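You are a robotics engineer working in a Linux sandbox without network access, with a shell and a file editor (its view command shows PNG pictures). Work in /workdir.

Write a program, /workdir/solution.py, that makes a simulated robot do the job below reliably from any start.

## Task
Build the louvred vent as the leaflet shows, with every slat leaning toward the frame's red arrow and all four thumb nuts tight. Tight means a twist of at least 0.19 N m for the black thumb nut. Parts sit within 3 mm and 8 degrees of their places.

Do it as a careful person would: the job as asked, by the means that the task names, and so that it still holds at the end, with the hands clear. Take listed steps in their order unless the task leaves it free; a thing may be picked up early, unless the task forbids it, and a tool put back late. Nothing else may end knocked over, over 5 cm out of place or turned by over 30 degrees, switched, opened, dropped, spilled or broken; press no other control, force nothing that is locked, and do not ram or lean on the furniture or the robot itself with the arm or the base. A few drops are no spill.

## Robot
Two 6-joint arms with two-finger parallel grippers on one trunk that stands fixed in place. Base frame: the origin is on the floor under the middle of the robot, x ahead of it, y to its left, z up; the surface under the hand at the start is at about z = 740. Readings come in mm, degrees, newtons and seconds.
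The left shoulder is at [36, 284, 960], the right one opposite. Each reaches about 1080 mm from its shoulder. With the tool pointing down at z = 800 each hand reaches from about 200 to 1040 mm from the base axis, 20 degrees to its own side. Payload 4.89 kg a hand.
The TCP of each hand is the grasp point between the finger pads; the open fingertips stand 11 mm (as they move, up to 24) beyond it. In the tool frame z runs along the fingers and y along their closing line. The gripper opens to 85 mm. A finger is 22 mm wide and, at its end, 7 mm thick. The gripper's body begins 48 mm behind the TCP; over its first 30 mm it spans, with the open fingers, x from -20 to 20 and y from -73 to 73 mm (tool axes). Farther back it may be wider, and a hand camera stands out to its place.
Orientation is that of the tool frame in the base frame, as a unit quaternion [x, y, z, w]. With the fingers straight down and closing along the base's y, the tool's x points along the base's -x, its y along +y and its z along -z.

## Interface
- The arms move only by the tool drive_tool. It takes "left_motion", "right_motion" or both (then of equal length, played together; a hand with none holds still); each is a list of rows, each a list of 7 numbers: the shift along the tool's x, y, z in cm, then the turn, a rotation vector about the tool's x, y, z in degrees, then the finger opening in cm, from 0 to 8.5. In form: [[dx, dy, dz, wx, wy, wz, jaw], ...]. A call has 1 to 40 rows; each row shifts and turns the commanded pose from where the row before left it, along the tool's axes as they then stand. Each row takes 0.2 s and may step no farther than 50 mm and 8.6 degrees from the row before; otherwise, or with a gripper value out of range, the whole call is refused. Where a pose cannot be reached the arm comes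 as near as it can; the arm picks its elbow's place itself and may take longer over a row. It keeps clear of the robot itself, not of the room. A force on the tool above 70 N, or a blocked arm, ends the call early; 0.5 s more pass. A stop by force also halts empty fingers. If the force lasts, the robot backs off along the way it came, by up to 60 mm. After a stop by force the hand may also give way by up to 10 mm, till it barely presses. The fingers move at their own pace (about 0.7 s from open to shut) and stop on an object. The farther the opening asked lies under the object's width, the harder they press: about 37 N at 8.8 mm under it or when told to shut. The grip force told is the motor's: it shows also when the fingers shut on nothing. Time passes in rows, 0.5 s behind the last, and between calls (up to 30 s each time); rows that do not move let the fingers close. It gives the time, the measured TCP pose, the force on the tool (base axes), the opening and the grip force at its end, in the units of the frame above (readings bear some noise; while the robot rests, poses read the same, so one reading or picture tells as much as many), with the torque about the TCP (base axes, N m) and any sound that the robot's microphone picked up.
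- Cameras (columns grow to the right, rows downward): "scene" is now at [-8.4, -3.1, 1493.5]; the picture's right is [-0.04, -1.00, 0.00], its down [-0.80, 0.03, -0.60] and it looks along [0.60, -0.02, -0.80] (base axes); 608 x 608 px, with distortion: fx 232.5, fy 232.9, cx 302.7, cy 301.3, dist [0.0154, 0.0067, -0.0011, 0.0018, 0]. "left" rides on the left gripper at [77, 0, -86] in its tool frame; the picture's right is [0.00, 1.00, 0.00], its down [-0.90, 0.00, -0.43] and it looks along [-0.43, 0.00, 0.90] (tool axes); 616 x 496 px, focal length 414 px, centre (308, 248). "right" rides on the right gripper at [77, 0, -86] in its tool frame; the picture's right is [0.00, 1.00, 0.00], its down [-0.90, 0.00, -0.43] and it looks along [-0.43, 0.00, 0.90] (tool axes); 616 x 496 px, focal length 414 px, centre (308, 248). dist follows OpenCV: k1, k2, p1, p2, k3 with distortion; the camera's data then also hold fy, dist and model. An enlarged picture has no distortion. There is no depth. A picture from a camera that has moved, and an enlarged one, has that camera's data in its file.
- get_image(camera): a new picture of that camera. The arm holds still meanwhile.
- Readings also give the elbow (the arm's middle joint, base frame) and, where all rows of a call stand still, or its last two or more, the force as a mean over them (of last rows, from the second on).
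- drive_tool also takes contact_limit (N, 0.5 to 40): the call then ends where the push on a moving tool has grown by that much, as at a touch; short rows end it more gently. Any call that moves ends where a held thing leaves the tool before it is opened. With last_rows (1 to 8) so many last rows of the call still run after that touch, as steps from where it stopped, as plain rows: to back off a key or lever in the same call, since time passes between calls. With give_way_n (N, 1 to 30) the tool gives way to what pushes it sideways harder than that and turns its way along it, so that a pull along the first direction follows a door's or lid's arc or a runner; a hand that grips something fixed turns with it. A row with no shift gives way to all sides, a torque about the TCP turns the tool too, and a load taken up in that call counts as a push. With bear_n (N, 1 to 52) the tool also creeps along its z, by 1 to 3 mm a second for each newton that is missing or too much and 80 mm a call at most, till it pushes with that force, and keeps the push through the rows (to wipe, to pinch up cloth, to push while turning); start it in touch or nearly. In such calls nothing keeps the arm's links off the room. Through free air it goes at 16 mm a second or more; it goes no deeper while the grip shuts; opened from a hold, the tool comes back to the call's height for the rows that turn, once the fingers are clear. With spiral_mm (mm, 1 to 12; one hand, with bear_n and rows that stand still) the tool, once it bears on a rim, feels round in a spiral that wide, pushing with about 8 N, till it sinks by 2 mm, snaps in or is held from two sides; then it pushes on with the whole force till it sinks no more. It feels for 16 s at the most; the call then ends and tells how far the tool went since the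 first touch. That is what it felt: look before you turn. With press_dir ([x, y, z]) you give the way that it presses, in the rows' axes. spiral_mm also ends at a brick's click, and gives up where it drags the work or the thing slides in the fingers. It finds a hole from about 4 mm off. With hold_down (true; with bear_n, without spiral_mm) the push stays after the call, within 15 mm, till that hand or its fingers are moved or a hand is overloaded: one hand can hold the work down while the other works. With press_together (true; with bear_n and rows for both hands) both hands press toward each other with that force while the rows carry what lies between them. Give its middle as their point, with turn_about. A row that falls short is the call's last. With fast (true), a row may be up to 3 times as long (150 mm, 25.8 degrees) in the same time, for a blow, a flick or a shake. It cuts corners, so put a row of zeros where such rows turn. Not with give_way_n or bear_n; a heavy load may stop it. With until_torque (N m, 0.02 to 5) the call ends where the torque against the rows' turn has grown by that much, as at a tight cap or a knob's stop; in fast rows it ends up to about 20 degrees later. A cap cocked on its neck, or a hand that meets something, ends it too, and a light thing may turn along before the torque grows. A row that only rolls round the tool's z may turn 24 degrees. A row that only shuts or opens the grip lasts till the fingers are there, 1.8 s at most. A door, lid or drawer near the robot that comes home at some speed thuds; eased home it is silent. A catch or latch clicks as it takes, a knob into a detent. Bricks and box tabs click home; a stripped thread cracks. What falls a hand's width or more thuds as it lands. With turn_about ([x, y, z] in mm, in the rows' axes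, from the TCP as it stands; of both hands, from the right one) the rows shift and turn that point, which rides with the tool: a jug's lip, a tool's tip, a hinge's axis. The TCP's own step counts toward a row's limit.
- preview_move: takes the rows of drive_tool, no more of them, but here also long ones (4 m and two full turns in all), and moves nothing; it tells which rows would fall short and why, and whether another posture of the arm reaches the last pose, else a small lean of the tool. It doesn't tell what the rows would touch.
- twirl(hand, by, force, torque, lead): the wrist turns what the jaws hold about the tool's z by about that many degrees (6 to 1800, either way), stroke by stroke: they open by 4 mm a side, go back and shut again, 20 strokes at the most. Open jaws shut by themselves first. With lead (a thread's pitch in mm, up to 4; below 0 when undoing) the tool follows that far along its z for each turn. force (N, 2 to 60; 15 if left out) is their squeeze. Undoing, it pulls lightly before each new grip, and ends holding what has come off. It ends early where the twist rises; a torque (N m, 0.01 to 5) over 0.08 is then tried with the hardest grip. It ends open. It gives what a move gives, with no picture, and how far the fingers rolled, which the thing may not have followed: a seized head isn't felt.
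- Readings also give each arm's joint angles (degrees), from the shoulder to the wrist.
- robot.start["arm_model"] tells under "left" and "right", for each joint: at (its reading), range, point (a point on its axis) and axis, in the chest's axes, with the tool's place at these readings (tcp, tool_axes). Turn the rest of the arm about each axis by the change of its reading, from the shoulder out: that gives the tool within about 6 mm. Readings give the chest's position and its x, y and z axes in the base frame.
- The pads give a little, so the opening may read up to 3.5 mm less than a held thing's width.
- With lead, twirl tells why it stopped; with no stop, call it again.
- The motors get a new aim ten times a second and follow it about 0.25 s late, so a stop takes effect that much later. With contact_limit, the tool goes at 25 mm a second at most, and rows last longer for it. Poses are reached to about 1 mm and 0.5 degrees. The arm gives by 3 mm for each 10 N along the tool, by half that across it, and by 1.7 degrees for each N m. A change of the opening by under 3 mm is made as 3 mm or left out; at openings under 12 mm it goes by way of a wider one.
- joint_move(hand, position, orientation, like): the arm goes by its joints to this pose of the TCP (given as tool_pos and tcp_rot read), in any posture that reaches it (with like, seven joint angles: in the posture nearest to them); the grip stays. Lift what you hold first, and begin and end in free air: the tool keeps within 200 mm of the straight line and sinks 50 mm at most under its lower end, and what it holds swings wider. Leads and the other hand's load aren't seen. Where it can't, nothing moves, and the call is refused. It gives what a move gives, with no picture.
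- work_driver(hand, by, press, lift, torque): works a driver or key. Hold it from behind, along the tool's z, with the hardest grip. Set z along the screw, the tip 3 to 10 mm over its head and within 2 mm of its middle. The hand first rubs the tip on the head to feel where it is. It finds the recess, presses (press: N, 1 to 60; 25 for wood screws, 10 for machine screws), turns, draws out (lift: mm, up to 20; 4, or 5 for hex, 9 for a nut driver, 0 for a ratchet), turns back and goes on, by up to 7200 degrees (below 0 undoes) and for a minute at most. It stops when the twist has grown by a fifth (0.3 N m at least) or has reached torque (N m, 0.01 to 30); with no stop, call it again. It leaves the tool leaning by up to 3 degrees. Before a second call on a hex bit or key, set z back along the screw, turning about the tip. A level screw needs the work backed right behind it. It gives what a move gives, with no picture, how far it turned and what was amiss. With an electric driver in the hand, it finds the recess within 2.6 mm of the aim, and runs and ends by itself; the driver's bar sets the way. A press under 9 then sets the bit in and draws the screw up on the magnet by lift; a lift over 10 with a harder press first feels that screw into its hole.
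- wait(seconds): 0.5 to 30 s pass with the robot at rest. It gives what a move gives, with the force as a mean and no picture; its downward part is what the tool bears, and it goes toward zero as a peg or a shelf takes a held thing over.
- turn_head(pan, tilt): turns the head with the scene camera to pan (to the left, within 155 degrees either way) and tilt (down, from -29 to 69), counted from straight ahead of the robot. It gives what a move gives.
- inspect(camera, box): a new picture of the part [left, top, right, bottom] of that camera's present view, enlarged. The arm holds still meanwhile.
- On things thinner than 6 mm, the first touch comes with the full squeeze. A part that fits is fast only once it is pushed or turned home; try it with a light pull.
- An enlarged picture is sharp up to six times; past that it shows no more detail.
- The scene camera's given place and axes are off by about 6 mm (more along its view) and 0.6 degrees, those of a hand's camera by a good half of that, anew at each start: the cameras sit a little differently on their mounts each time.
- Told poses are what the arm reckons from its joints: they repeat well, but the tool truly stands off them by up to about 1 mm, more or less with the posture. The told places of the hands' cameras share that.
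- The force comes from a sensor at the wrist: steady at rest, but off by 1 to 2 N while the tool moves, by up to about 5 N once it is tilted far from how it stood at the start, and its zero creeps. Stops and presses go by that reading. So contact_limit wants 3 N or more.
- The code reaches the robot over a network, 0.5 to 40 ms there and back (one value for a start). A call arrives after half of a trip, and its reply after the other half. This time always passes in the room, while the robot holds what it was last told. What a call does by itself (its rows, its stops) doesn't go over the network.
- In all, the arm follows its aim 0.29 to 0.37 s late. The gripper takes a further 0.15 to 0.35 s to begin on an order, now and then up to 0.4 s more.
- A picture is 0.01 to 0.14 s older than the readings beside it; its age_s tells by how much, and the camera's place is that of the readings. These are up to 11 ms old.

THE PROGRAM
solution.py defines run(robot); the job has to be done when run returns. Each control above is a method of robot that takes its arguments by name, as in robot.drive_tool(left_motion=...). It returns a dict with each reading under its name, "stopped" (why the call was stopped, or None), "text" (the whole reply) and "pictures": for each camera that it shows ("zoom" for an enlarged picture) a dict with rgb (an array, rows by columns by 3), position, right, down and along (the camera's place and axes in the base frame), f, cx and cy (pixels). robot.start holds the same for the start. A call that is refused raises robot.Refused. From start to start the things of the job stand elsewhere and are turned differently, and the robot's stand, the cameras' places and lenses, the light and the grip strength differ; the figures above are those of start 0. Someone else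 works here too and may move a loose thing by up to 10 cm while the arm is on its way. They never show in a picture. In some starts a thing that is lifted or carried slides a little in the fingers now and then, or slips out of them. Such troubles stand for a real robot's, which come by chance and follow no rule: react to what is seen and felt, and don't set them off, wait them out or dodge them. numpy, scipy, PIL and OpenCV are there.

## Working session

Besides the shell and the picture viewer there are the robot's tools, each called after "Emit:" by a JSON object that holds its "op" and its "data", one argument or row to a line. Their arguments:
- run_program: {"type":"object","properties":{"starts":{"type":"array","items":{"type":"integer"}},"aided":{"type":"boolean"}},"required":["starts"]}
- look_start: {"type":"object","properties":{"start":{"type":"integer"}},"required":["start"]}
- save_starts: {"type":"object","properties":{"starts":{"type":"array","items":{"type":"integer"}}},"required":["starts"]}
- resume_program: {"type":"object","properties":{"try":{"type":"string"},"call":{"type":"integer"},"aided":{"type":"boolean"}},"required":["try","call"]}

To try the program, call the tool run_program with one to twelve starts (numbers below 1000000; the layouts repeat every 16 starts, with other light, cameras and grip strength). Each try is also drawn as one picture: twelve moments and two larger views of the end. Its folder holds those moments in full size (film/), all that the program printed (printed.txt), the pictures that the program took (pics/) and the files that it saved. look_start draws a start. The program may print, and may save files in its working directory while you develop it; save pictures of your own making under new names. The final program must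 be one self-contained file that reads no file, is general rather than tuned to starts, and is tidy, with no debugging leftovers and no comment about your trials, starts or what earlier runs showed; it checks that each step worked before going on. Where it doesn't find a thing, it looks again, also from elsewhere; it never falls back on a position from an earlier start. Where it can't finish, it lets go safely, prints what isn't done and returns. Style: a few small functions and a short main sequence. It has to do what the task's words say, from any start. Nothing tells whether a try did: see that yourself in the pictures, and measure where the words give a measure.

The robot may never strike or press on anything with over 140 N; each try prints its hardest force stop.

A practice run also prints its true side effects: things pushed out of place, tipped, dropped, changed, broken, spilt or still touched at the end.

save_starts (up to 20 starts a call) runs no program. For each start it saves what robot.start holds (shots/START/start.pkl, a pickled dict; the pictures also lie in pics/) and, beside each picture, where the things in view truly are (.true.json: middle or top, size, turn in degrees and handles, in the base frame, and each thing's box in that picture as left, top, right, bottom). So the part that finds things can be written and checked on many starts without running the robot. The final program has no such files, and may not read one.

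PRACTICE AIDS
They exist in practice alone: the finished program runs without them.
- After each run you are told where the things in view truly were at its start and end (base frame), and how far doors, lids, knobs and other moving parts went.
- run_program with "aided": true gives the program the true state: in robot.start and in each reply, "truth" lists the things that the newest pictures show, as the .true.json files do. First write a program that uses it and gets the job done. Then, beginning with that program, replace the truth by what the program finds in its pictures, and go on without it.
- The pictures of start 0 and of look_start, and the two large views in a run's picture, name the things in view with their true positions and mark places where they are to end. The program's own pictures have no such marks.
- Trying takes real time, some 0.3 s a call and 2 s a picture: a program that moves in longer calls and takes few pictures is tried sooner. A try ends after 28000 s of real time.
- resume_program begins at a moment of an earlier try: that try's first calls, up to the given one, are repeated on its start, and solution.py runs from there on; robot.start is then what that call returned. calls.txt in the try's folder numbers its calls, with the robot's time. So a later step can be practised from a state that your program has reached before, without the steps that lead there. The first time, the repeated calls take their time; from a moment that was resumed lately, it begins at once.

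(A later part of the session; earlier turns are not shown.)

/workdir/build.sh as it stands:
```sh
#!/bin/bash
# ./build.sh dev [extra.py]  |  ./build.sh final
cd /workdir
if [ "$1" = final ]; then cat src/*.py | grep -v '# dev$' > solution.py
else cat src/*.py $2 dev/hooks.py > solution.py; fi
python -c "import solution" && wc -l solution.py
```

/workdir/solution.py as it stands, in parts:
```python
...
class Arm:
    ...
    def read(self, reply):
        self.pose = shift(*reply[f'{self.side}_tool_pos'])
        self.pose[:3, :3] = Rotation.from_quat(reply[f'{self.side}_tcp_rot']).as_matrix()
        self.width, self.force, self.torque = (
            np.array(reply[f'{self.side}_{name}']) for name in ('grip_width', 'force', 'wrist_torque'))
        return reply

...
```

```bash
cd /workdir; cat src/40_bench.py src/50_plan.py
```

```text
# ---------------------------------------------------------------- what is where

CLEAR = TABLE + 90


class Bench:
    """The robot's arms and what it knows of the table."""

    def __init__(self, robot):
        self.robot, self.arms = robot, [Arm(robot, 'left'), Arm(robot, 'right')]
        self.things, self.tried, self.missed, self.reviewed = [], [], [], []
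        self.cast, self.front = cast_of(robot.start['pictures']['scene']), 0
        self.scene_error = self.overview = None

    @property
    def frame(self):
        for thing in self.things:
            if thing.shape is FRAME:
                return thing
        raise Setback('the frame is not in sight')

    def loose(self, *shapes):
        return [thing for thing in self.things if thing.shape in shapes and thing.seat is None]

    def built(self, *shapes):
        return [thing for thing in self.things if thing.shape in shapes and thing.seat is not None]

    def besides(self, *things):
        return [thing for thing in self.things if thing not in (*things, *(arm.load for arm in self.arms))]

    def obstacles(self, *ignored):
        return np.vstack([np.zeros((0, 3))] + [apply(pose, shape.points) for shape, pose in self.besides(*ignored)])

    def was_missed(self, shape, pose):
        """Whether a part that seemed to be there has already proved not to be."""
        return any(kind is shape and norm((place - pose)[:3, 3]) < 5 for kind, place in self.missed)

    def nearer_arm(self, point):
        return min(self.arms, key=lambda arm: norm(arm.base - point) + norm(arm.pose[:3, 3] - point) / 4)

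    def move_frame(self, pose):
        self.frame.pose = pose
        for thing in self.built(*COUNTS):
            thing.pose = pose @ thing.seat


def clearance(arm, tool, jaw, points):
    """How near the hand or the wrist comes to any of the points; below zero also if it is too near the table."""
    body = [*hand_shape(jaw).solids, *WRIST]
    joints = np.linspace(arm.base + arm.posture(tool)[0], apply(tool, (0, 0, -242)), 3)
    if min(joints[:, 2].min() - 75, *(apply(tool, solid.corners)[:, 2].min() for solid in body)) < TABLE + 1:
        return -9
    high = points[points[:, 2] > joints[:, 2].min() - 110]
    points = apply(inv(tool), points)
    points = points[(abs(points[:, 0]) < 115) & (abs(points[:, 1]) < 95) & (points[:, 2] < 45)]
    return min(gap(pads_shape(jaw).solids + body, points), norm(high - joints[:, None], axis=2).min(initial=999) - 80)


def lowest(arm, tool):
    """The height of the lowest bit of the fingers or of what they hold."""
    tips = pads_shape(round(arm.jaw)).bottom(tool)
    return min(tips, arm.load.shape.bottom(tool @ arm.hold)) if arm.load else tips


def travel(bench, arm, goal):
    """Takes a hand to a pose: over the things on the table, round the leaflet and with the other arm away."""
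    for other in bench.arms:
        if other is not arm and goal is not arm.home:
            park(bench, other)
    start, end = (shift(z=max(0, CLEAR - lowest(arm, tool))) @ tool for tool in (arm.pose, goal))
    tall = bench.obstacles(*(thing for thing in bench.things if thing.shape is not LEAFLET))
    for back in 0, 50, 100, 150, 200:
        route = [shift(-back if tool[0, 3] > 650 else 0) @ tool for tool in (start, end)]
        poses = arm.path(*route, 25)[:-1]
        if all(clearance(arm, tool, 85, tall) > 5 for tool in poses) and not (arm.load and any(
                gap(arm.load.shape.solids, apply(inv(tool @ arm.hold), tall)) < 10 for tool in poses)):
            break
    if stop := arm.move(start, *(route if back else []), end, goal, step=24 if arm.load else 45):
        raise Setback(f'the {arm.side} hand was stopped on its way: {stop}')
    if norm((goal - arm.pose)[:3, 3]) > 12:
        raise Setback(f'the {arm.side} hand does not reach {goal[:3, 3].round()}')


def park(bench, arm):
    if norm(arm.pose[:3, 3] - arm.home[:3, 3]) > 20:
        travel(bench, arm, arm.home)


def vantage(bench, arm, point, distance, yaw, pitch):
    """A free tool pose, near the given yaw, from which the hand's camera looks down at a point."""
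    x, y = unit((point - arm.base)[:2])
    points, ways = bench.obstacles(), product(range(0, 49, 12), range(-150, 181, 30))
    for slant, swing in sorted(ways, key=lambda way: 5 * way[0] + abs(way[1])):
        tool = (shift(*point) @ turn(slant * y, -slant * x) @ turn(z=yaw + swing) @ DOWN @ turn(y=-pitch)
                @ shift(z=-distance) @ turn(y=-4) @ turn(z=90) @ inv(MOUNT))
        if arm.reaches(tool) and clearance(arm, tool, 85, points) > 20:
            return tool
    raise Setback(f'the {arm.side} hand has no view of {point.round()}')


def look_at(bench, arm, point, distance, yaw=None, pitches=(8, 30)):
    """Brings the open hand over a point and takes a picture from each of several angles."""
    arm.jaw, views = 85, []
    for pitch in pitches:
        yaw = lean_and_yaw(arm.pose)[1] if yaw is None or views else yaw
        travel(bench, arm, vantage(bench, arm, np.array(point), distance, yaw, pitch))
        views.append(arm.view())
    return views


def close_views(bench, arm, thing, yaw=None, pitches=(8, 30)):
    return look_at(bench, arm, thing.pose[:3, 3], max(210, 2.2 * thing.shape.radius), yaw, pitches)


def overlook(bench):
    """Takes the arms out of the way and a sharp picture of the whole table."""
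    for arm in bench.arms:
        park(bench, arm)
    scene, tiles = bench.robot.get_image(camera='scene')['pictures']['scene'], []
    spots = [(900, y, 290) for y in (420, -50, -520)] + [(540, y, 215) for y in (480, 130, -220, -570)]
    for x, y, half in spots:
        right, down, along = apply(inv(camera_pose(scene)), [x, y, TABLE])
        window = [int(np.clip(scene['c' + axis] + scene['f'] * (at + side * half) / along, 0, len(scene['rgb'])))
                  for side in SIDES for axis, at in (('x', right), ('y', down))]
        picture = bench.robot.inspect(camera='scene', box=window)['pictures']['zoom']
        tiles.append(view_of(picture, bench.cast, camera_pose(picture)))
    return top_view(tiles)


def track_frame(bench, view):
    """Finds the frame again, by the silhouette of all that is built, if it has been moved far."""
    before, (pose, match) = bench.frame.pose, frame_fit(bench, [view])
    log('overview frame', match)  # dev
    if match < .55:
        solids = [TRAY] + [Solid(apply(part.seat, part.shape.corners)) for part in bench.built(COMB, GUARD)]
        guessed = [before @ turn(z=yaw) for yaw in range(-45, 46, 3)]
        bench.move_frame(best(slide(view, Shape('vent', ('grey', solids)), guessed, 130)))
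        pose, match = max((pose, match), frame_fit(bench, [view]), key=lambda found: found[1])
    bench.move_frame(pose if match > .5 and norm((pose - before)[:3, 3]) > 4 else before)


def survey(bench):
    """Checks that the known things are still where they were, and finds the others."""
    view = bench.overview = overlook(bench)
    view.camera = bench.scene_error @ view.camera
    bench.front = front_edge(view)
    track_frame(bench, view)
    for arm in bench.arms:
        if arm.load:
            arm.load.pose = arm.pose @ arm.hold
    for thing in bench.besides(*bench.loose(FRAME, RACK, PLATE), *bench.built(*COUNTS)):
        if thing in bench.missed or not refit(bench, [view], thing, .4 if thing.inspected else .55):
            bench.things.remove(thing)
    search(view, bench.things)
    bench.things = [thing for thing in bench.things if thing.inspected or not bench.was_missed(*thing)]
    log('survey', ' '.join(f'{shape.name}:{len(bench.loose(shape))}' for shape in COUNTS))  # dev
    for thing in bench.things: thing.seat is None and log('found', thing)  # dev
    show('survey', view, bench.things)  # dev


def refit(bench, views, thing, least, slack=.05):
    """Corrects a loose thing's pose a little, if it shows well enough; tells whether it does."""
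    pose, match = fit(views, *thing, (2, 2, slack, .05, slack, 1), bench.besides(thing))
    if match > least:
        thing.pose = pose
    return match > least


def refit_around(bench, views, point, radius, *ignored):
    for thing in bench.besides(*bench.loose(FRAME, LEAFLET), *bench.built(*COUNTS), *ignored):
        if norm(thing.pose[:3, 3] - point) < thing.shape.radius + radius:
            refit(bench, views, thing, .6, 4 if thing.shape in (SLAT, SLEEVE, NUT) else .05)


def look_for(bench, shape, spots, least=.55):
    """Looks round spots with a hand's camera for a part that isn't known yet; tells whether one was found."""
    found = []
    for x, y in spots:
        spot = np.array([x, y, TABLE + 20])
        views = look_at(bench, bench.nearer_arm(spot), spot, 290)
        refit_around(bench, views, spot, 100)
        pose, match = locate(views, shape, (spot, spot + (0, 0, 1)), 90, bench.besides())
        log('look for', Thing(shape, pose), match)  # dev
        show('lookfor', views, [(shape, pose)])  # dev
        if match > least and pose[0, 3] > bench.front and not bench.was_missed(shape, pose):
            found.append((match, Thing(shape, pose, inspected=True)))
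            if match > .62:
                break
    bench.things += [best(found)] if found else []
    return bool(found)


def scan(bench, shape):
    """Looks over the table with the hands' cameras for a part that the head can't see."""
    hiding = [apply(thing.pose, spot)[:2] for kind, spots in (
        (FRAME, [(-65, 0, 0), (65, 0, 0)]), (PLATE, [(0, -55, 0), (0, 55, 0)]), (GUARD, [(0, -60, 0), (0, 60, 0)]),
        (RACK, [(0, -65, 0), (0, 65, 0)])) for thing in bench.loose(kind) for spot in spots]
    if not look_for(bench, shape, [*hiding, *product((850, 690, 530), range(-560, 561, 160))]):
        bench.missed.clear()
        raise Setback(f'no loose {shape.name} is in sight')


def prepare(bench):
    """Finds the frame and tunes all three cameras on it."""
    bench.things = []
    bench.robot.turn_head(pan=0, tilt=48)
    search(overlook(bench), bench.things, [LEAFLET, FRAME])
    if not bench.loose(FRAME):
        scan(bench, FRAME)
        bench.frame.pose, _ = fit([overlook(bench)], *bench.frame, (30, 30, 9, .6, .6, 9), reaches=(24, 12, 6, 3, 2))
    first_seen = bench.frame.pose
    bench.frame.pose = on_table(first_seen)
    for arm in bench.arms:
        views = [close_views(bench, arm, bench.frame, yaw * arm.sign, [8])[0] for yaw in (-100, -10, 80)]
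        bench.frame.pose, match = calibrate(arm, views, best(slide(views[1], FRAME, [bench.frame.pose], 60)))
        show('calibration', views, [bench.frame])  # dev
        if match < .65:
            raise Setback(f'the frame does not show clearly to the {arm.side} hand')
    seen, match = fit([overlook(bench)], FRAME, first_seen, (5, 5, 3, .2, .2, 2))
    if match < .6 or norm((seen - first_seen)[:3, 3]) > 4:
        raise Setback('the frame was moved')
    bench.scene_error = bench.frame.pose @ inv(seen)


def inspect_part(bench, arm, part, yaw):
    """Looks at a loose part from close by, from a second side if need be, to settle how it lies; gives the pictures."""
    shape, ray = part.shape, (bench.overview.camera[:3, 3], part.pose[:3, 3])
    for _ in range(2):
        views = close_views(bench, arm, part, yaw)
        known = part.pose, best(slide(views[0], shape, [part.pose], 10))
        pose, match = locate(views, shape, ray, 12, bench.besides(part), known)
        log('inspect', Thing(shape, pose), match)  # dev
        show('inspect', views, [(shape, pose)])  # dev
        if match > (.42 if shape.period else .55):
            part.pose, part.inspected = pose, True
            refit_around(bench, views, pose[:3, 3], shape.radius + 20, part)
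            return views
        yaw = arm.side_yaw(arm.pose)
    part.inspected = False
    bench.missed.append(part)
    raise Setback(f'the {shape.name} is not where it was')


def frame_fit(bench, views):
    """The frame's pose in the views, and its match. It is taken to have moved only where that shows clearly."""
    riders = [(thing.shape, thing.seat) for thing in bench.built(GUARD, NUT) or bench.built(COMB)]
    others = [thing for thing in bench.things if thing is not bench.frame]
    still, moved = (fit(views, *bench.frame, (far, far, .02, .02, .02, yaw), others, riders=riders, reaches=reaches)
                    for far, yaw, reaches in ((.7, .07, (4, 2)), (4, 1.5, (16, 8, 4, 2))))
    return moved if moved[1] > still[1] + .05 else still


def check_frame(bench, views):
    """Follows small moves of the frame."""
    pose, match = frame_fit(bench, views)
    log('frame', offset(level(pose), bench.frame.pose, pose), match, Thing(FRAME, pose))  # dev
    if match < .25:
        raise Setback('the frame is not where it was')
    if match > .35:
        bench.move_frame(pose)


# ---------------------------------------------------------------- choosing grips

class Handling(NamedTuple):
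    point: tuple        # where the part is pinched
    depth: float        # how far the fingertips reach past that point
    width: float        # how wide the part is there
    play: float         # how much wider the fingers open to let it go
    entry: float        # how far above its seat it meets the studs or the slots
    press: float        # the push that seats it, in N
    lay: tuple          # turns about its y at which it can be let go on the table, the better ones first


HANDLING = {COMB: Handling((0, 0, 0), 4, 22, 6, 61, 9, (0, 40, -40, 128, -128)),
            SLAT: Handling((6.15, 0, 14), 5, 2, 10, 14, 9, (20, 50, 80, 135)),
            SLEEVE: Handling((0, 0, 15), 10, 14, 7, 59, 6, (90, -90, 0)),
            GUARD: Handling((0, 0, 12), 6, 18, 10, 13, 9, (0,)),
            NUT: Handling((0, 0, 3), 7, 26, 8, 5, 4, (0, 44, -44, 90, -90))}
PITCHES = (0, 15, -15, 30, -30, 45, -45, 54, -54)


class Grip(NamedTuple):
    tool: np.ndarray    # the tool's pose when the fingers shut
    hold: np.ndarray    # the part's pose in the tool after that
    width: float
    jaw: float
    cost: float
    by_ear: bool = False


def pinch(point, across, width, depth, pitch=0):
    """The tool pose that shuts on a point along a line, coming from as far above as it can, or pitched from there."""
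    side = unit(np.cross(across, (0, 0, -1)))
    tool = shift(*point)
    tool[:3, :3] = np.transpose([side, across, np.cross(side, across)])
    return tool @ turn(y=pitch) @ shift(z=depth - finger_tip(width))


def raised(tool, jaw, floor):
    """A tool pose, lifted as far as it takes to keep the fingertips above a height."""
    return shift(z=max(0, floor - pads_shape(jaw).bottom(tool))) @ tool


def ear_grips(pose):
    """A slat that lies flat stands up, on its foot or on its head, between fingers that shut on one of its ears."""
    for y, side, pitch, jaw in product((-60, 60, -64, 64, -68, 68), SIDES, (0, 12, 24, 36), (20, 16)):
        ear = level(pose @ shift(-6.15, y, -15))
        tool = pinch(ear[:3, 3], side * ear[:3, 0], 2, 6, -pitch * side * np.sign(y))
        tool = raised(tool, jaw, max(TABLE - .3, ear[2, 3] - 4.5))
        foot = apply(tool, (0, 0, finger_tip(2)))
        stood = shift(*foot - ear[:3, 3]) @ ear @ turn(y=180 * (pose[2, 2] < 0))
        hold = inv(tool) @ stood @ shift(6.15, -apply(inv(ear), foot)[1] - y, 14)
        yield Grip(tool, hold, 2, jaw, 2 + (abs(y) - 60) / 4 + (20 - jaw) / 2 + pitch / 3 + 4 * (hold[0, 3] < 0), True)


def chords(shape, pose):
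    """Where a part can be pinched: a like pose of it, a point on that, the line to shut along and the width."""
    use = HANDLING[shape]
    if shape is COMB:                       # one that isn't upright is taken high up, so that it can be tipped over
        x, _, z = 7 * np.sign(pose[2, :3]) * (pose[2, 2] < .7)
        for y in range(-70, 71, 14):
            yield pose, (0, y, z), pose[:3, 0], 22
            yield pose, (x, y, 0), pose[:3, 2], 20
    elif shape.period:
        for y in range(-30, 31, 15):
            yield pose, np.add(use.point, (0, y, 0)), pose[:3, 0], use.width
            if shape is SLAT and shape.bottom(pose) > TABLE + 1.5:
                yield pose, (0, y, 0), pose[:3, :3] @ unit(np.array([6.15, 0, 19.8])), 42
    else:
        pose = pose @ turn(z=np.degrees(np.arctan2(pose[2, 1], pose[2, 0])) * (abs(pose[2, 2]) < .98))
        for spin, flip in product(range(0, 180, 15), (0, 180) if shape is SLEEVE else (0,)):
            like = pose @ turn(z=spin) @ turn(y=flip)
            yield like, use.point, like[:3, 1], use.width
        if shape is SLEEVE:
            yield pose, (0, 0, 0), pose[:3, 2], 46


def grips(part):
    """The ways to take a part as it lies."""
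    shape, pose = part
    if shape is SLAT and pose[2, 2] < .85:
        yield from ear_grips(pose)
    if shape is SLAT and pose[2, 2] > .99:                      # in a slot it comes free when it is plumb
        pose = pose @ shift(-6, 0, -14) @ turn(y=np.degrees(pose[2, 0])) @ shift(6, 0, 14)
    floor = max(TABLE, shape.bottom(pose)) + .7
    ahead = 42 * (shape is COMB and pose[2, 2] > .7)            # a comb's end should be under the camera
    for (like, point, across, width), side, pitch, room in product(chords(shape, pose), SIDES, PITCHES, (11, 7)):
        if abs(across[2]) < .7:
            jaw = max(12, width + room)
            tool = pinch(apply(like, point), side * across, width, HANDLING[shape].depth, pitch)
            lifted = raised(tool, jaw, floor)
            hold, lift = inv(lifted) @ like, (lifted - tool)[2, 3]
            aside = abs(hold[0, 3] + ahead)
            if pads_shape(width).bottom(lifted) < apply(like, point)[2] - 3:
                slant = abs(pitch) / 15 + pitch ** 2 / 400 + 10 * abs(across[2])
                yield Grip(lifted, hold, width, jaw, aside / 20 + slant + (11 - room + lift) / 4 + 20 * (width > 40))


def tool_for(shape, pose, hold):
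    """Where the tool is when the part that it holds is at a pose, or as low as combs or table let the fingers go."""
    in_comb = shape is SLAT and pose[2, 3] > TABLE + 25
    return raised(pose @ inv(hold), HANDLING[shape].width + HANDLING[shape].play, TABLE + (22 if in_comb else 1))


def likenesses(shape, pose):
    """The poses that come to the same as the given one."""
    return [pose @ turn(z=spin) for spin in range(0, 360, shape.period or 15)]


def trouble(arm, tool, jaw, points):
    """How awkward a tool pose is: infinite where it is out of reach or in the way of something."""
    if not all(arm.reaches(shift(z=lift) @ tool, 4) for lift in (0, 85)):
        return np.inf
    room = clearance(arm, tool, jaw, points)
    return np.inf if room < -2.5 else max(0, 3 - room) ** 2 + max(0, 10 - room) / 10


def best_goal(arm, shape, hold, goals, points):
    """The cost of the cheapest goal that an arm can bring a held part to, and that goal, or None."""
    chosen, use = (np.inf, None), HANDLING[shape]
    for cost, goal in sorted(goals, key=first):
        lean = 1 + goal[2, :3] @ hold[2, :3]
        cost += 40 * lean
        if cost + .5 < chosen[0] and lean < .5:
            cost += trouble(arm, tool_for(shape, goal, hold), use.width + use.play, points) / 10
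            chosen = min(chosen, (cost, goal), key=first)
    return chosen


def plan(bench, parts, goals, arms):
    """The cheapest way to bring one of the parts to one of the goals: part, arm and grip, or None."""
    options, chosen = [], (np.inf, None)
    for part in parts:
        others = bench.obstacles(part)
        for grip in grips(part):
            failed = sum(15 + 25 * (abs(tool[:3, 0] @ grip.tool[:3, 0]) > .9) for tool in bench.tried
                         if norm((tool - grip.tool)[:3, 3]) < 12)
            for arm in arms:
                stretch = max(0, norm(grip.tool[:3, 3] - arm.base) - 750) / 80
                options.append((grip.cost + failed + stretch, part, arm, grip, others))
    for cost, part, arm, grip, others in sorted(options, key=first):
        if cost + .7 > chosen[0]:
            break
        cost += trouble(arm, grip.tool, grip.jaw, others)
        if cost + .3 < chosen[0] and clearance(arm, grip.tool, grip.jaw, apply(part.pose, part.shape.points)) > 0:
            cheap = [goal for goal in goals if cost + goal[0] < chosen[0]]
            cost += best_goal(arm, part.shape, grip.hold, cheap, others)[0]
            chosen = min(chosen, (cost, (part, arm, grip)), key=first)
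    log('plan', chosen[0], chosen[1] and (chosen[1][0], chosen[1][1].side, chosen[1][2].hold[:3, 3], chosen[1][2].tool[:3, 2], chosen[1][2][2:]))  # dev
    return chosen[1]


def free_spots(bench, shape, attitudes=None):
    """Poses on bare table at which a part can be let go, the cheaper the better both hands get at them."""
    view = bench.overview
    rests = [shape.resting(attitude) for attitude in attitudes or [turn(y=tilt) for tilt in HANDLING[shape].lay]]

    def footprint(pose, points):
        return np.int32(view.pixels(apply(inv(view.camera), apply(pose, points) * (1, 1, 0) + (0, 0, TABLE))))

    bare, spots = grown(colour_masks(view)['brown'], 2), []
    bare[footprint(shift(bench.front + 25), [(0, 0, 0)])[0, 1]:] = 0
    for kind, pose in bench.besides():
        cv2.fillConvexPoly(bare, cv2.convexHull(footprint(pose, kind.corners)), 0)
    room = cv2.distanceTransform(bare, cv2.DIST_L2, 3)
    for x, y, yaw in product(range(450, 900, 40), range(-440, 441, 40), range(0, 360, 45)):
        spot = shift(x, y) @ turn(z=yaw)
        if (space := room[tuple(footprint(spot @ rests[0], shape.points[::11]).T[::-1])].min()) > 15:
            spots.append((40 + np.hypot(x - 550, 2 * y) / 100 + max(0, 55 - space) / 5, spot))
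    return [(cost + 3 * rank ** 2, spot @ rest)
            for cost, spot in sorted(spots, key=first)[:100] for rank, rest in enumerate(rests)]
```

```bash
cd /workdir; cat src/60_skills.py
```

```text
# ---------------------------------------------------------------- handling

SPREAD = 40         # the opening at which the fingertips slide a part


def reach_down(arm, tool, jaw):
    """Brings the fingers round what they are to grip, feeling for anything in their way."""
    near = tool @ shift(z=-22)
    arm.grip(jaw)
    if not arm.move(near, step=5, contact_limit=8):
        arm.settle(near)
        arm.move(arm.pose @ shift(z=(inv(arm.pose) @ tool)[2, 3]), step=2.5, contact_limit=6)
    log('at grip', (inv(tool) @ arm.pose)[:3, 3], arm.force)  # dev
    if norm((tool - arm.pose)[:3, 3]) > 4:
        arm.move(tool @ shift(z=-75), step=10)
        raise Setback('the fingers met something on their way down')


def last_look(bench, arm, part, views):
    """Checks from just above a part that it still lies there."""
    views, others = [*views, arm.view()], bench.besides(part)
    pose = fit(views, *part, (2, 2, 3, 2, 5 if part.shape is SLAT else 2, 2), others)[0]
    pose, match = fit(views[-1:], part.shape, pose, (.5, .5, .05, .05, .05, .2), others, reaches=(3, 2))
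    log('last look', Thing(part.shape, pose), match)  # dev
    show('last', views[-1], [(part.shape, pose)])  # dev
    if match < .42:
        bench.missed.append(part)
        raise Setback(f'the {part.shape.name} is not where it was')
    part.pose = pose


def pick(bench, arm, part, grip, views):
    arm.jaw = max(50, grip.jaw)
    bench.tried.append(grip.tool)
    travel(bench, arm, grip.tool @ shift(z=-75))
    last_look(bench, arm, part, views)
    grip = min(grips(part), default=grip, key=lambda other: apart(other.tool, grip.tool)
               + norm(other.hold[:3, 2] - grip.hold[:3, 2]) + abs(other.jaw - grip.jaw))
    reach_down(arm, grip.tool, grip.jaw)
    if grip.by_ear:
        arm.grip(0, rows=10, bear_n=3, press_dir=arm.downward)
        arm.hold = inv(arm.pose) @ part.pose
    else:
        arm.hold = shift(*(inv(arm.pose) @ grip.tool)[:3, 3] * (1, 0, 1)) @ grip.hold
        arm.grip(0)
    log('gripped', arm.width, arm.force)  # dev
    if not max(1, grip.width - 4) < arm.width < (14 if grip.by_ear else grip.width + 3):
        let_go(arm)
        raise Setback(f'the fingers have no hold of the {part.shape.name}')
    arm.load = part
    if arm.move(shift(z=14) @ arm.pose, step=3, contact_limit=15):
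        bench.missed.append(part)
        let_go(arm)
        raise Setback(f'what was taken for a {part.shape.name} does not lift')
    bench.tried.pop()
    if grip.by_ear and arm.width < 6:                           # the slat has stood up
        arm.hold = grip.hold
    log('lifted', arm.width, arm.force, arm.torque)  # dev


def check_hold(arm):
    """Measures whether the part has slid or swung in the fingers; gives the picture."""
    part, view, fits = arm.load, arm.view(), []
    tool = view.blockers[0][1]
    pivot = tool @ shift(z=finger_tip(arm.width) - 6)
    for drop, swing, across in *product((0, 4, -4), (0, -6, 6), [0]), (4, 6, 1), (4, -6, 1):
        start = pivot @ shift(z=drop) @ turn(y=swing) @ inv(pivot) @ tool @ arm.hold
        spread = .15 + 4 * across, .5, .03 + abs(drop), 1, .03 + abs(swing), .5
        pose, match = fit([view], part.shape, start, spread, pivot=pivot, reaches=(16, 8, 4, 2, 2))
        fits.append((match - .02 * bool(drop) - .05 * bool(swing) - .03 * across, pose))
    log('hold', offset(pivot, tool @ arm.hold, best(fits)), '%.2f' % fits[0][0], max(fits, key=first)[0], true_offset(pivot, part.shape, best(fits)))  # dev
    show('hold', view, [(part.shape, best(fits))])  # dev
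    if max(map(first, fits)) < (.5 if part.shape is SLEEVE else .33):
        raise Setback(f'the {part.shape.name} sits awry in the fingers')
    part.pose = best(fits)
    arm.hold = inv(tool) @ part.pose
    return view


def line_up(bench, arm, seat, height):
    """Brings the held part over its seat, checking on both the part and the frame from there."""
    for _ in range(4):
        view = check_hold(arm)
        if arm.load.shape is not GUARD:
            check_frame(bench, [view])
        goal = shift(z=height) @ bench.frame.pose @ seat @ inv(arm.hold)
        if norm((goal - arm.pose)[:2, 3]) < 4:
            return
        arm.move(goal)


def lower(arm, start, end, press):
    """Lowers a held part from a pose, slowest at first and near the end height; tells whether something bears it."""
    stop = arm.move(start, step=4, contact_limit=6)
    if not stop:
        arm.settle(start)
    for height, step in (start[2, 3] - 10, 1.2), (end + 5, 4), (end - 8, 1):
        if not stop and height < arm.pose[2, 3] - 2:
            stop = arm.move(shift(z=height - arm.pose[2, 3]) @ arm.pose, step=step, contact_limit=3.5 + step / 2)
    if stop:
        arm.grip(0, rows=5, bear_n=press, press_dir=arm.downward)
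    log('lowered, short by', arm.pose[2, 3] - end, arm.force, arm.torque)  # dev
    return bool(stop)


def insert(bench, arm, seat):
    """Puts the held part onto its studs or into its slots."""
    shape, use = arm.load.shape, HANDLING[arm.load.shape]
    travel(bench, arm, shift(z=use.entry + 22) @ bench.frame.pose @ seat @ inv(arm.hold))
    for nudge in (0, 0), (0, 0), (1.5, 0), (-1.5, 0), (0, 1.5), (0, -1.5):
        line_up(bench, arm, seat, use.entry + 22)
        over, place = arm.pose, bench.frame.pose @ shift(*nudge) @ seat
        end = tool_for(shape, place, arm.hold)[2, 3]
        lower(arm, shift(z=use.entry + 5) @ place @ inv(arm.hold), end, use.press)
        if 8 < arm.pose[2, 3] - end < use.entry - 5:            # on its stud, but caught on the stud's shoulder
            arm.grip(0, rows=5, bear_n=use.press, spiral_mm=1.5, press_dir=arm.downward)
            log('spiral', arm.pose[2, 3] - end, arm.force)  # dev
        short = arm.pose[2, 3] - end
        if short < -7:
            raise Setback(f'nothing bears the {shape.name} at its place')
        if short < min(8, use.entry - 2):
            return
        arm.move(shift(z=over[2, 3] - arm.pose[2, 3]) @ arm.pose, step=5)
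    raise Setback(f'the {shape.name} does not go in')


def let_go(arm, play=10):
    arm.grip(float(np.clip(arm.width + play, 12, 85)))
    arm.load = None
    arm.move(arm.pose @ shift(z=-30), step=8)


def sits_well(bench, views, part, seat):
    place = bench.frame.pose @ seat
    spread = (2, 2, 3, 3, 5, 2) if part.shape is SLAT else (1, 1, 3, .5, .5, .5)
    part.pose, match = fit(views, part.shape, place, spread, bench.besides(part))
    error = inv(place) @ part.pose
    log('seat', error[:3, 3], turn_of(error), match, Thing(*part))  # dev
    return match > .4 and norm(error[:3, 3] * (1, 1, .6)) < 2.5 and norm(turn_of(error)) < 6.5


def check_seat(bench, arm, part, seat):
    """Counts a part as built in only if it shows in its place."""
    part.pose, part.seat = bench.frame.pose @ seat, seat
    views = close_views(bench, arm, part)
    check_frame(bench, views)
    show('seat', views, [part, bench.frame])  # dev
    if not sits_well(bench, views, part, seat):
        part.seat = None
        raise Setback(f'the {part.shape.name} does not sit in its place')


def fell_into_place(bench, views, part):
    """Counts a loose part as built in if it already sits in a seat that is due."""
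    due = [seat for shape, seat in empty_seats(bench) if shape is part.shape]
    for seat in due[:1] if part.shape is SLAT else due:
        for like in likenesses(part.shape, seat):
            if apart(bench.frame.pose @ like, part.pose) < 10 and sits_well(bench, views, part, like):
                part.seat = like
                return True
    return False


def review(bench):
    """Checks that all parts built in so far are still in their places."""
    arm = bench.nearer_arm(bench.frame.pose[:3, 3])
    views = close_views(bench, arm, bench.frame, turn_of(bench.frame.pose)[2] + 90)
    check_frame(bench, views)
    show('review', views, bench.built(*COUNTS))  # dev
    for part in bench.built(SLAT, SLEEVE):
        if not sits_well(bench, views, part, part.seat):
            check_seat(bench, arm, part, part.seat)


def set_down(bench, arm):
    """Puts the held part on the bare table: so that it is easy to take again or, failing that, as it is held."""
    part, shape = arm.load, arm.load.shape
    for attitudes in None, [DOWN @ arm.hold]:
        goal = best_goal(arm, shape, arm.hold, free_spots(bench, shape, attitudes), bench.obstacles())[1]
        if goal is not None:
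            break
    else:
        raise Setback(f'there is no room to set the {shape.name} down')
    tool = tool_for(shape, goal, arm.hold)
    log('set down', Thing(shape, goal), tool[:3, 2])  # dev
    travel(bench, arm, shift(z=40) @ tool)
    if not lower(arm, shift(z=15) @ tool, tool[2, 3], 2):
        raise Setback(f'nothing bears the {shape.name} where it was to be set down')
    play = 18 if shape is SLAT else HANDLING[shape].play
    arm.move(raised(arm.pose, round(arm.width + play), TABLE + 1), step=3)
    let_go(arm, play)
    part.pose, part.inspected = goal, False


def release_here(bench, arm):
    """Lowers the held part onto whatever is under it."""
    if lower(arm, arm.pose, arm.pose[2, 3] + TABLE - lowest(arm, arm.pose), 2):
        let_go(arm)


def hemmed_in(bench, part, way):
    """Whether a long part lies on the table with no room for the fingers, or with little after a failed try."""
    shape, pose = part
    if shape not in (SLAT, COMB) or apply(pose, shape.corners)[:, 2].max() > TABLE + 25:
        return False
    failed = any(norm((tool - pose)[:2, 3]) < shape.radius for tool in bench.tried)
    return not way or clearance(way[1], way[2].tool, way[2].jaw, bench.obstacles(part)) < (3 if failed else -1)


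def way_out(bench, arm, part, tool):
    """A short free slide along the table that makes room to grip a part, or None."""
    shape, pose = part
    points, easy, found = bench.obstacles(part), sorted(grips(part), key=lambda grip: grip.cost)[:4], []
    points = points[norm(points - pose[:3, 3], axis=1) < 450]
    least, nearest = min(2, gap(shape.solids, apply(inv(pose), points)) - 1), min(bench.front + 70, pose[0, 3] - 3)
    for heading in range(0, 360, 15):
        for length in range(10, 121, 10):
            pull = shift(*length * (level(pose) @ turn(z=heading))[:3, 0])
            end = pull @ pose
            if (gap(shape.solids, apply(inv(end), points)) < least or end[0, 3] < nearest
                    or trouble(arm, pull @ tool, SPREAD, points) > 5):
                break
            room = max(clearance(arm, pull @ grip.tool, grip.jaw, points) for grip in easy)
            found += [(min(room, 18) - length / 5, pull)] * int(room > 3)
            if room > 18:
                break
    return best(found) if found else None


def slide_clear(bench, part):
    """Slides a hemmed-in part along the table under the fingertips; tells whether there was a way to."""
    shape, pose = part
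    top = (*pose[:2, 3], apply(pose, shape.corners)[:, 2].max())
    for arm, side in product(sorted(bench.arms, key=lambda arm: norm((arm.pose - pose)[:3, 3])), SIDES):
        tool = pinch(top, side * level(pose)[:3, 1], SPREAD, 0)
        if (pull := way_out(bench, arm, part, tool)) is not None:
            log('slide', pull[:3, 3], tool[:3, 3])  # dev
            arm.jaw = SPREAD
            travel(bench, arm, shift(z=60) @ tool)
            reach_down(arm, shift(z=2) @ tool, SPREAD)
            arm.grip(SPREAD, rows=5, bear_n=8)
            log('pressed', arm.pose[:3, 3], arm.force)  # dev
            arm.move(pull @ arm.pose, step=3, bear_n=8)
            log('slid', arm.pose[:3, 3], arm.force)  # dev
            let_go(arm, 0)
            part.pose = pull @ pose
            return True
    return False


def choose(bench, shape, goals):
    """The loose part to take next, the arm to look at it with and the yaw to look from.

    One that lies on the frame comes first, since it is in the way.
    """
    parts = [part for part in bench.loose(shape) if (shape.period or part.inspected)
             and (abs(inv(bench.frame.pose) @ part.pose)[:2, 3] < (150, 110)).all()] or bench.loose(shape)
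    if way := plan(bench, parts, goals, bench.arms):
        part, arm, grip = way
        return part, arm, arm.side_yaw(grip.tool)
    part = min(parts, key=lambda part: part.inspected)
    return part, bench.nearer_arm(part.pose[:3, 3]), None


def build_in(bench, shape, seat):
    """Takes a loose part to its seat or, if no hand can, to a better spot on the table."""
    if not bench.loose(shape):
        scan(bench, shape)
    seats = [(0, pose) for pose in likenesses(shape, bench.frame.pose @ seat)]
    goals = seats + free_spots(bench, shape)
    part, arm, yaw = choose(bench, shape, goals)
    views = inspect_part(bench, arm, part, yaw)
    if fell_into_place(bench, views, part):
        return
    way = plan(bench, [part], goals, sorted(bench.arms, key=lambda other: other is not arm))
    if hemmed_in(bench, part, way) and slide_clear(bench, part):
        raise Setback(f'a {shape.name} had to be slid clear first')
    if not way:
        raise Setback(f'no hand can get at a {shape.name}')
    _, arm, grip = way
    pick(bench, arm, part, grip, views)
    _, goal = best_goal(arm, shape, arm.hold, seats, bench.obstacles())
    if goal is None or arm.width > HANDLING[shape].width + 3:
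        set_down(bench, arm)
        raise Setback(f'a {shape.name} had to be set down on its way')
    seat = inv(bench.frame.pose) @ goal
    insert(bench, arm, seat)
    let_go(arm, HANDLING[shape].play)
    check_seat(bench, arm, part, seat)


def upright_grip(bench, shape, pose, ignored):
    """The arm and the tool pose to take hold of a part from straight above, or None."""
    points, use = bench.obstacles(ignored), HANDLING[shape]
    tools = [pinch(apply(like, use.point), level(like)[:3, 0], use.width, use.depth)
             for like in likenesses(shape, pose)]
    cost, way = min([(trouble(arm, tool, use.width + 11, points) + norm((tool - arm.pose)[:3, 3]) / 300
                      + abs(arm.posture(tool)[1]) / 200, (arm, tool)) for arm, tool in product(bench.arms, tools)],
                    key=first)
    return way if cost < np.inf else None


def draw_nearer(bench, nut):
    """Slides the vent by the guard's handle, no farther than it takes to bring a nut within reach."""
    guard, points = bench.built(GUARD)[0], bench.obstacles(bench.frame, *bench.built(*COUNTS))
    way = upright_grip(bench, *guard, guard)
    for length, heading in product(range(10, 150, 5), np.radians([180, 160, 200, 140, 220])):
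        enough, pull = (shift(far * np.cos(heading), far * np.sin(heading)) for far in (length - 7, length))
        room = gap([TRAY], apply(inv(pull @ bench.frame.pose), points))
        if way and room > 4 and upright_grip(bench, NUT, enough @ nut.pose, nut):
            arm, tool = way
            log('pull', pull[:2, 3], room)  # dev
            travel(bench, arm, shift(z=60) @ tool)
            reach_down(arm, tool, 32)
            arm.grip(0)
            start = arm.pose
            arm.move(pull @ start, step=2, contact_limit=25)
            log('pulled', arm.force, arm.torque)  # dev
            bench.move_frame(shift(*(arm.pose - start)[:2, 3]) @ bench.frame.pose)
            let_go(arm)
            check_frame(bench, close_views(bench, arm, guard))
            return
    raise Setback('a nut is out of reach and the vent cannot be drawn nearer')


def resists(arm, twist):
    """Turns the nut between the fingers on; tells whether it took the twist almost without turning."""
    reply = arm.read(arm.robot.twirl(hand=arm.side, by=1800, force=15, torque=twist, lead=1))
    log('twirl', arm.pose[:3, 3], reply['fingers rolled'], reply['stopped'], arm.width)  # dev
    return 'rose to the torque' in (reply['stopped'] or '') and reply['fingers rolled'] < 15


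def tighten(bench, nut):
    """Runs a nut down its stud till the wrist feels the full twist."""
    if not upright_grip(bench, *nut, nut):
        draw_nearer(bench, nut)
    if not (way := upright_grip(bench, *nut, nut)):
        raise Setback('a nut is out of reach')
    arm, tool = way
    views = close_views(bench, arm, nut, lean_and_yaw(tool)[1])
    pose, match = fit(views, *nut, (3, 3, 3, .05, .05, .05), bench.besides(nut), reaches=(12, 6, 3, 2))
    log('nut', Thing(NUT, pose), match)  # dev
    if match < .35:
        nut.seat = None
        raise Setback('a nut is not where it was')
    tool = shift(*(pose - nut.pose)[:2, 3]) @ tool
    arm.jaw = 50
    travel(bench, arm, shift(z=40) @ tool)
    reach_down(arm, tool, 36)
    tight = any(resists(arm, twist) for twist in [TWIST] * 5 + [.8 * TWIST] * 2)
    let_go(arm, 4)
    check_seat(bench, arm, nut, shift(*nut.seat[:2, 3], 60))
    if not tight:
        raise Setback('a nut does not get tight')
    nut.tight = True


# ---------------------------------------------------------------- the job

TWIST = .3
STEPS = ([(COMB, shift(0, 58 * side, 12) @ turn(z=90)) for side in SIDES]
         + [(SLAT, shift(x + 6.15, 0, 28)) for x in SLOTS]
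         + [(SLEEVE, shift(x, y, 27)) for x, y in STUDS]
         + [(GUARD, shift(z=50) @ turn(z=90))]
         + [(NUT, shift(x, y, 66)) for x, y in STUDS])


def empty_seats(bench):
    return [(shape, seat) for shape, seat in STEPS
            if not any(norm((part.seat - seat)[:2, 3]) < 5 for part in bench.built(shape))]


def recover(bench):
    """Empties the hands and finds out anew where everything is."""
    for arm in bench.arms:
        if part := arm.lost:
            spot, arm.lost = (arm.pose @ arm.hold)[:2, 3], None
            bench.things.remove(part)
            let_go(arm)
            look_for(bench, part.shape, [spot], .47 if part.shape.period else .55)
    if bench.scene_error is None:
        prepare(bench)
    survey(bench)
    for arm in bench.arms:
        if arm.load:
            set_down(bench, arm)
            survey(bench)


def build(bench):
    recover(bench)
    while empty_seats(bench):
        shape, seat = empty_seats(bench)[0]
        log('=====', shape.name, seat[:3, 3])  # dev
        if shape in (SLEEVE, GUARD) and shape not in bench.reviewed:
            review(bench)
            bench.reviewed.append(shape)
        if not bench.loose(shape) or shape in (SLAT, SLEEVE, NUT) and not bench.built(shape):
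            survey(bench)
        build_in(bench, shape, seat)
    for nut in bench.built(NUT):
        if not nut.tight:
            tighten(bench, nut)


def undone(bench):
    return ([f'{shape.name} to put in place' for shape, _ in empty_seats(bench)]
            + ['nut to tighten'] * (COUNTS[NUT] - sum(nut.tight for nut in bench.built(NUT))))


def leave(bench):
    """Puts down whatever the hands still hold and takes them clear of the work."""
    for arm in bench.arms:
        for action in set_down, release_here, park:
            if arm.load or action is park:
                with suppress(Setback, bench.robot.Refused):
                    action(bench, arm)


def run(robot):
    bench, stalls = Bench(robot), []
    while undone(bench) and stalls.count(len(undone(bench))) < 8:
        try:
            build(bench)
        except (Setback, robot.Refused) as setback:
            print('Looking again:', setback)
            stalls.append(len(undone(bench)))
    leave(bench)
    for what, count in Counter(undone(bench)).items():
        print(f'Not done: {count} x {what}.')
    if not undone(bench):
        print('The vent is built and its nuts are tight.')
```

```bash
cd /workdir; ./build.sh final; grep -n "log(\|show(\|DEBUG\|truth" solution.py; python -c "import ast;ast.parse(open('solution.py').read())"; python -m pyflakes solution.py 2>&1 | head; cp -r src tmp/src_v8; cp solution.py tmp/solution_v8.py
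```

```text
1624 solution.py
python3.13: No module named pyflakes
```

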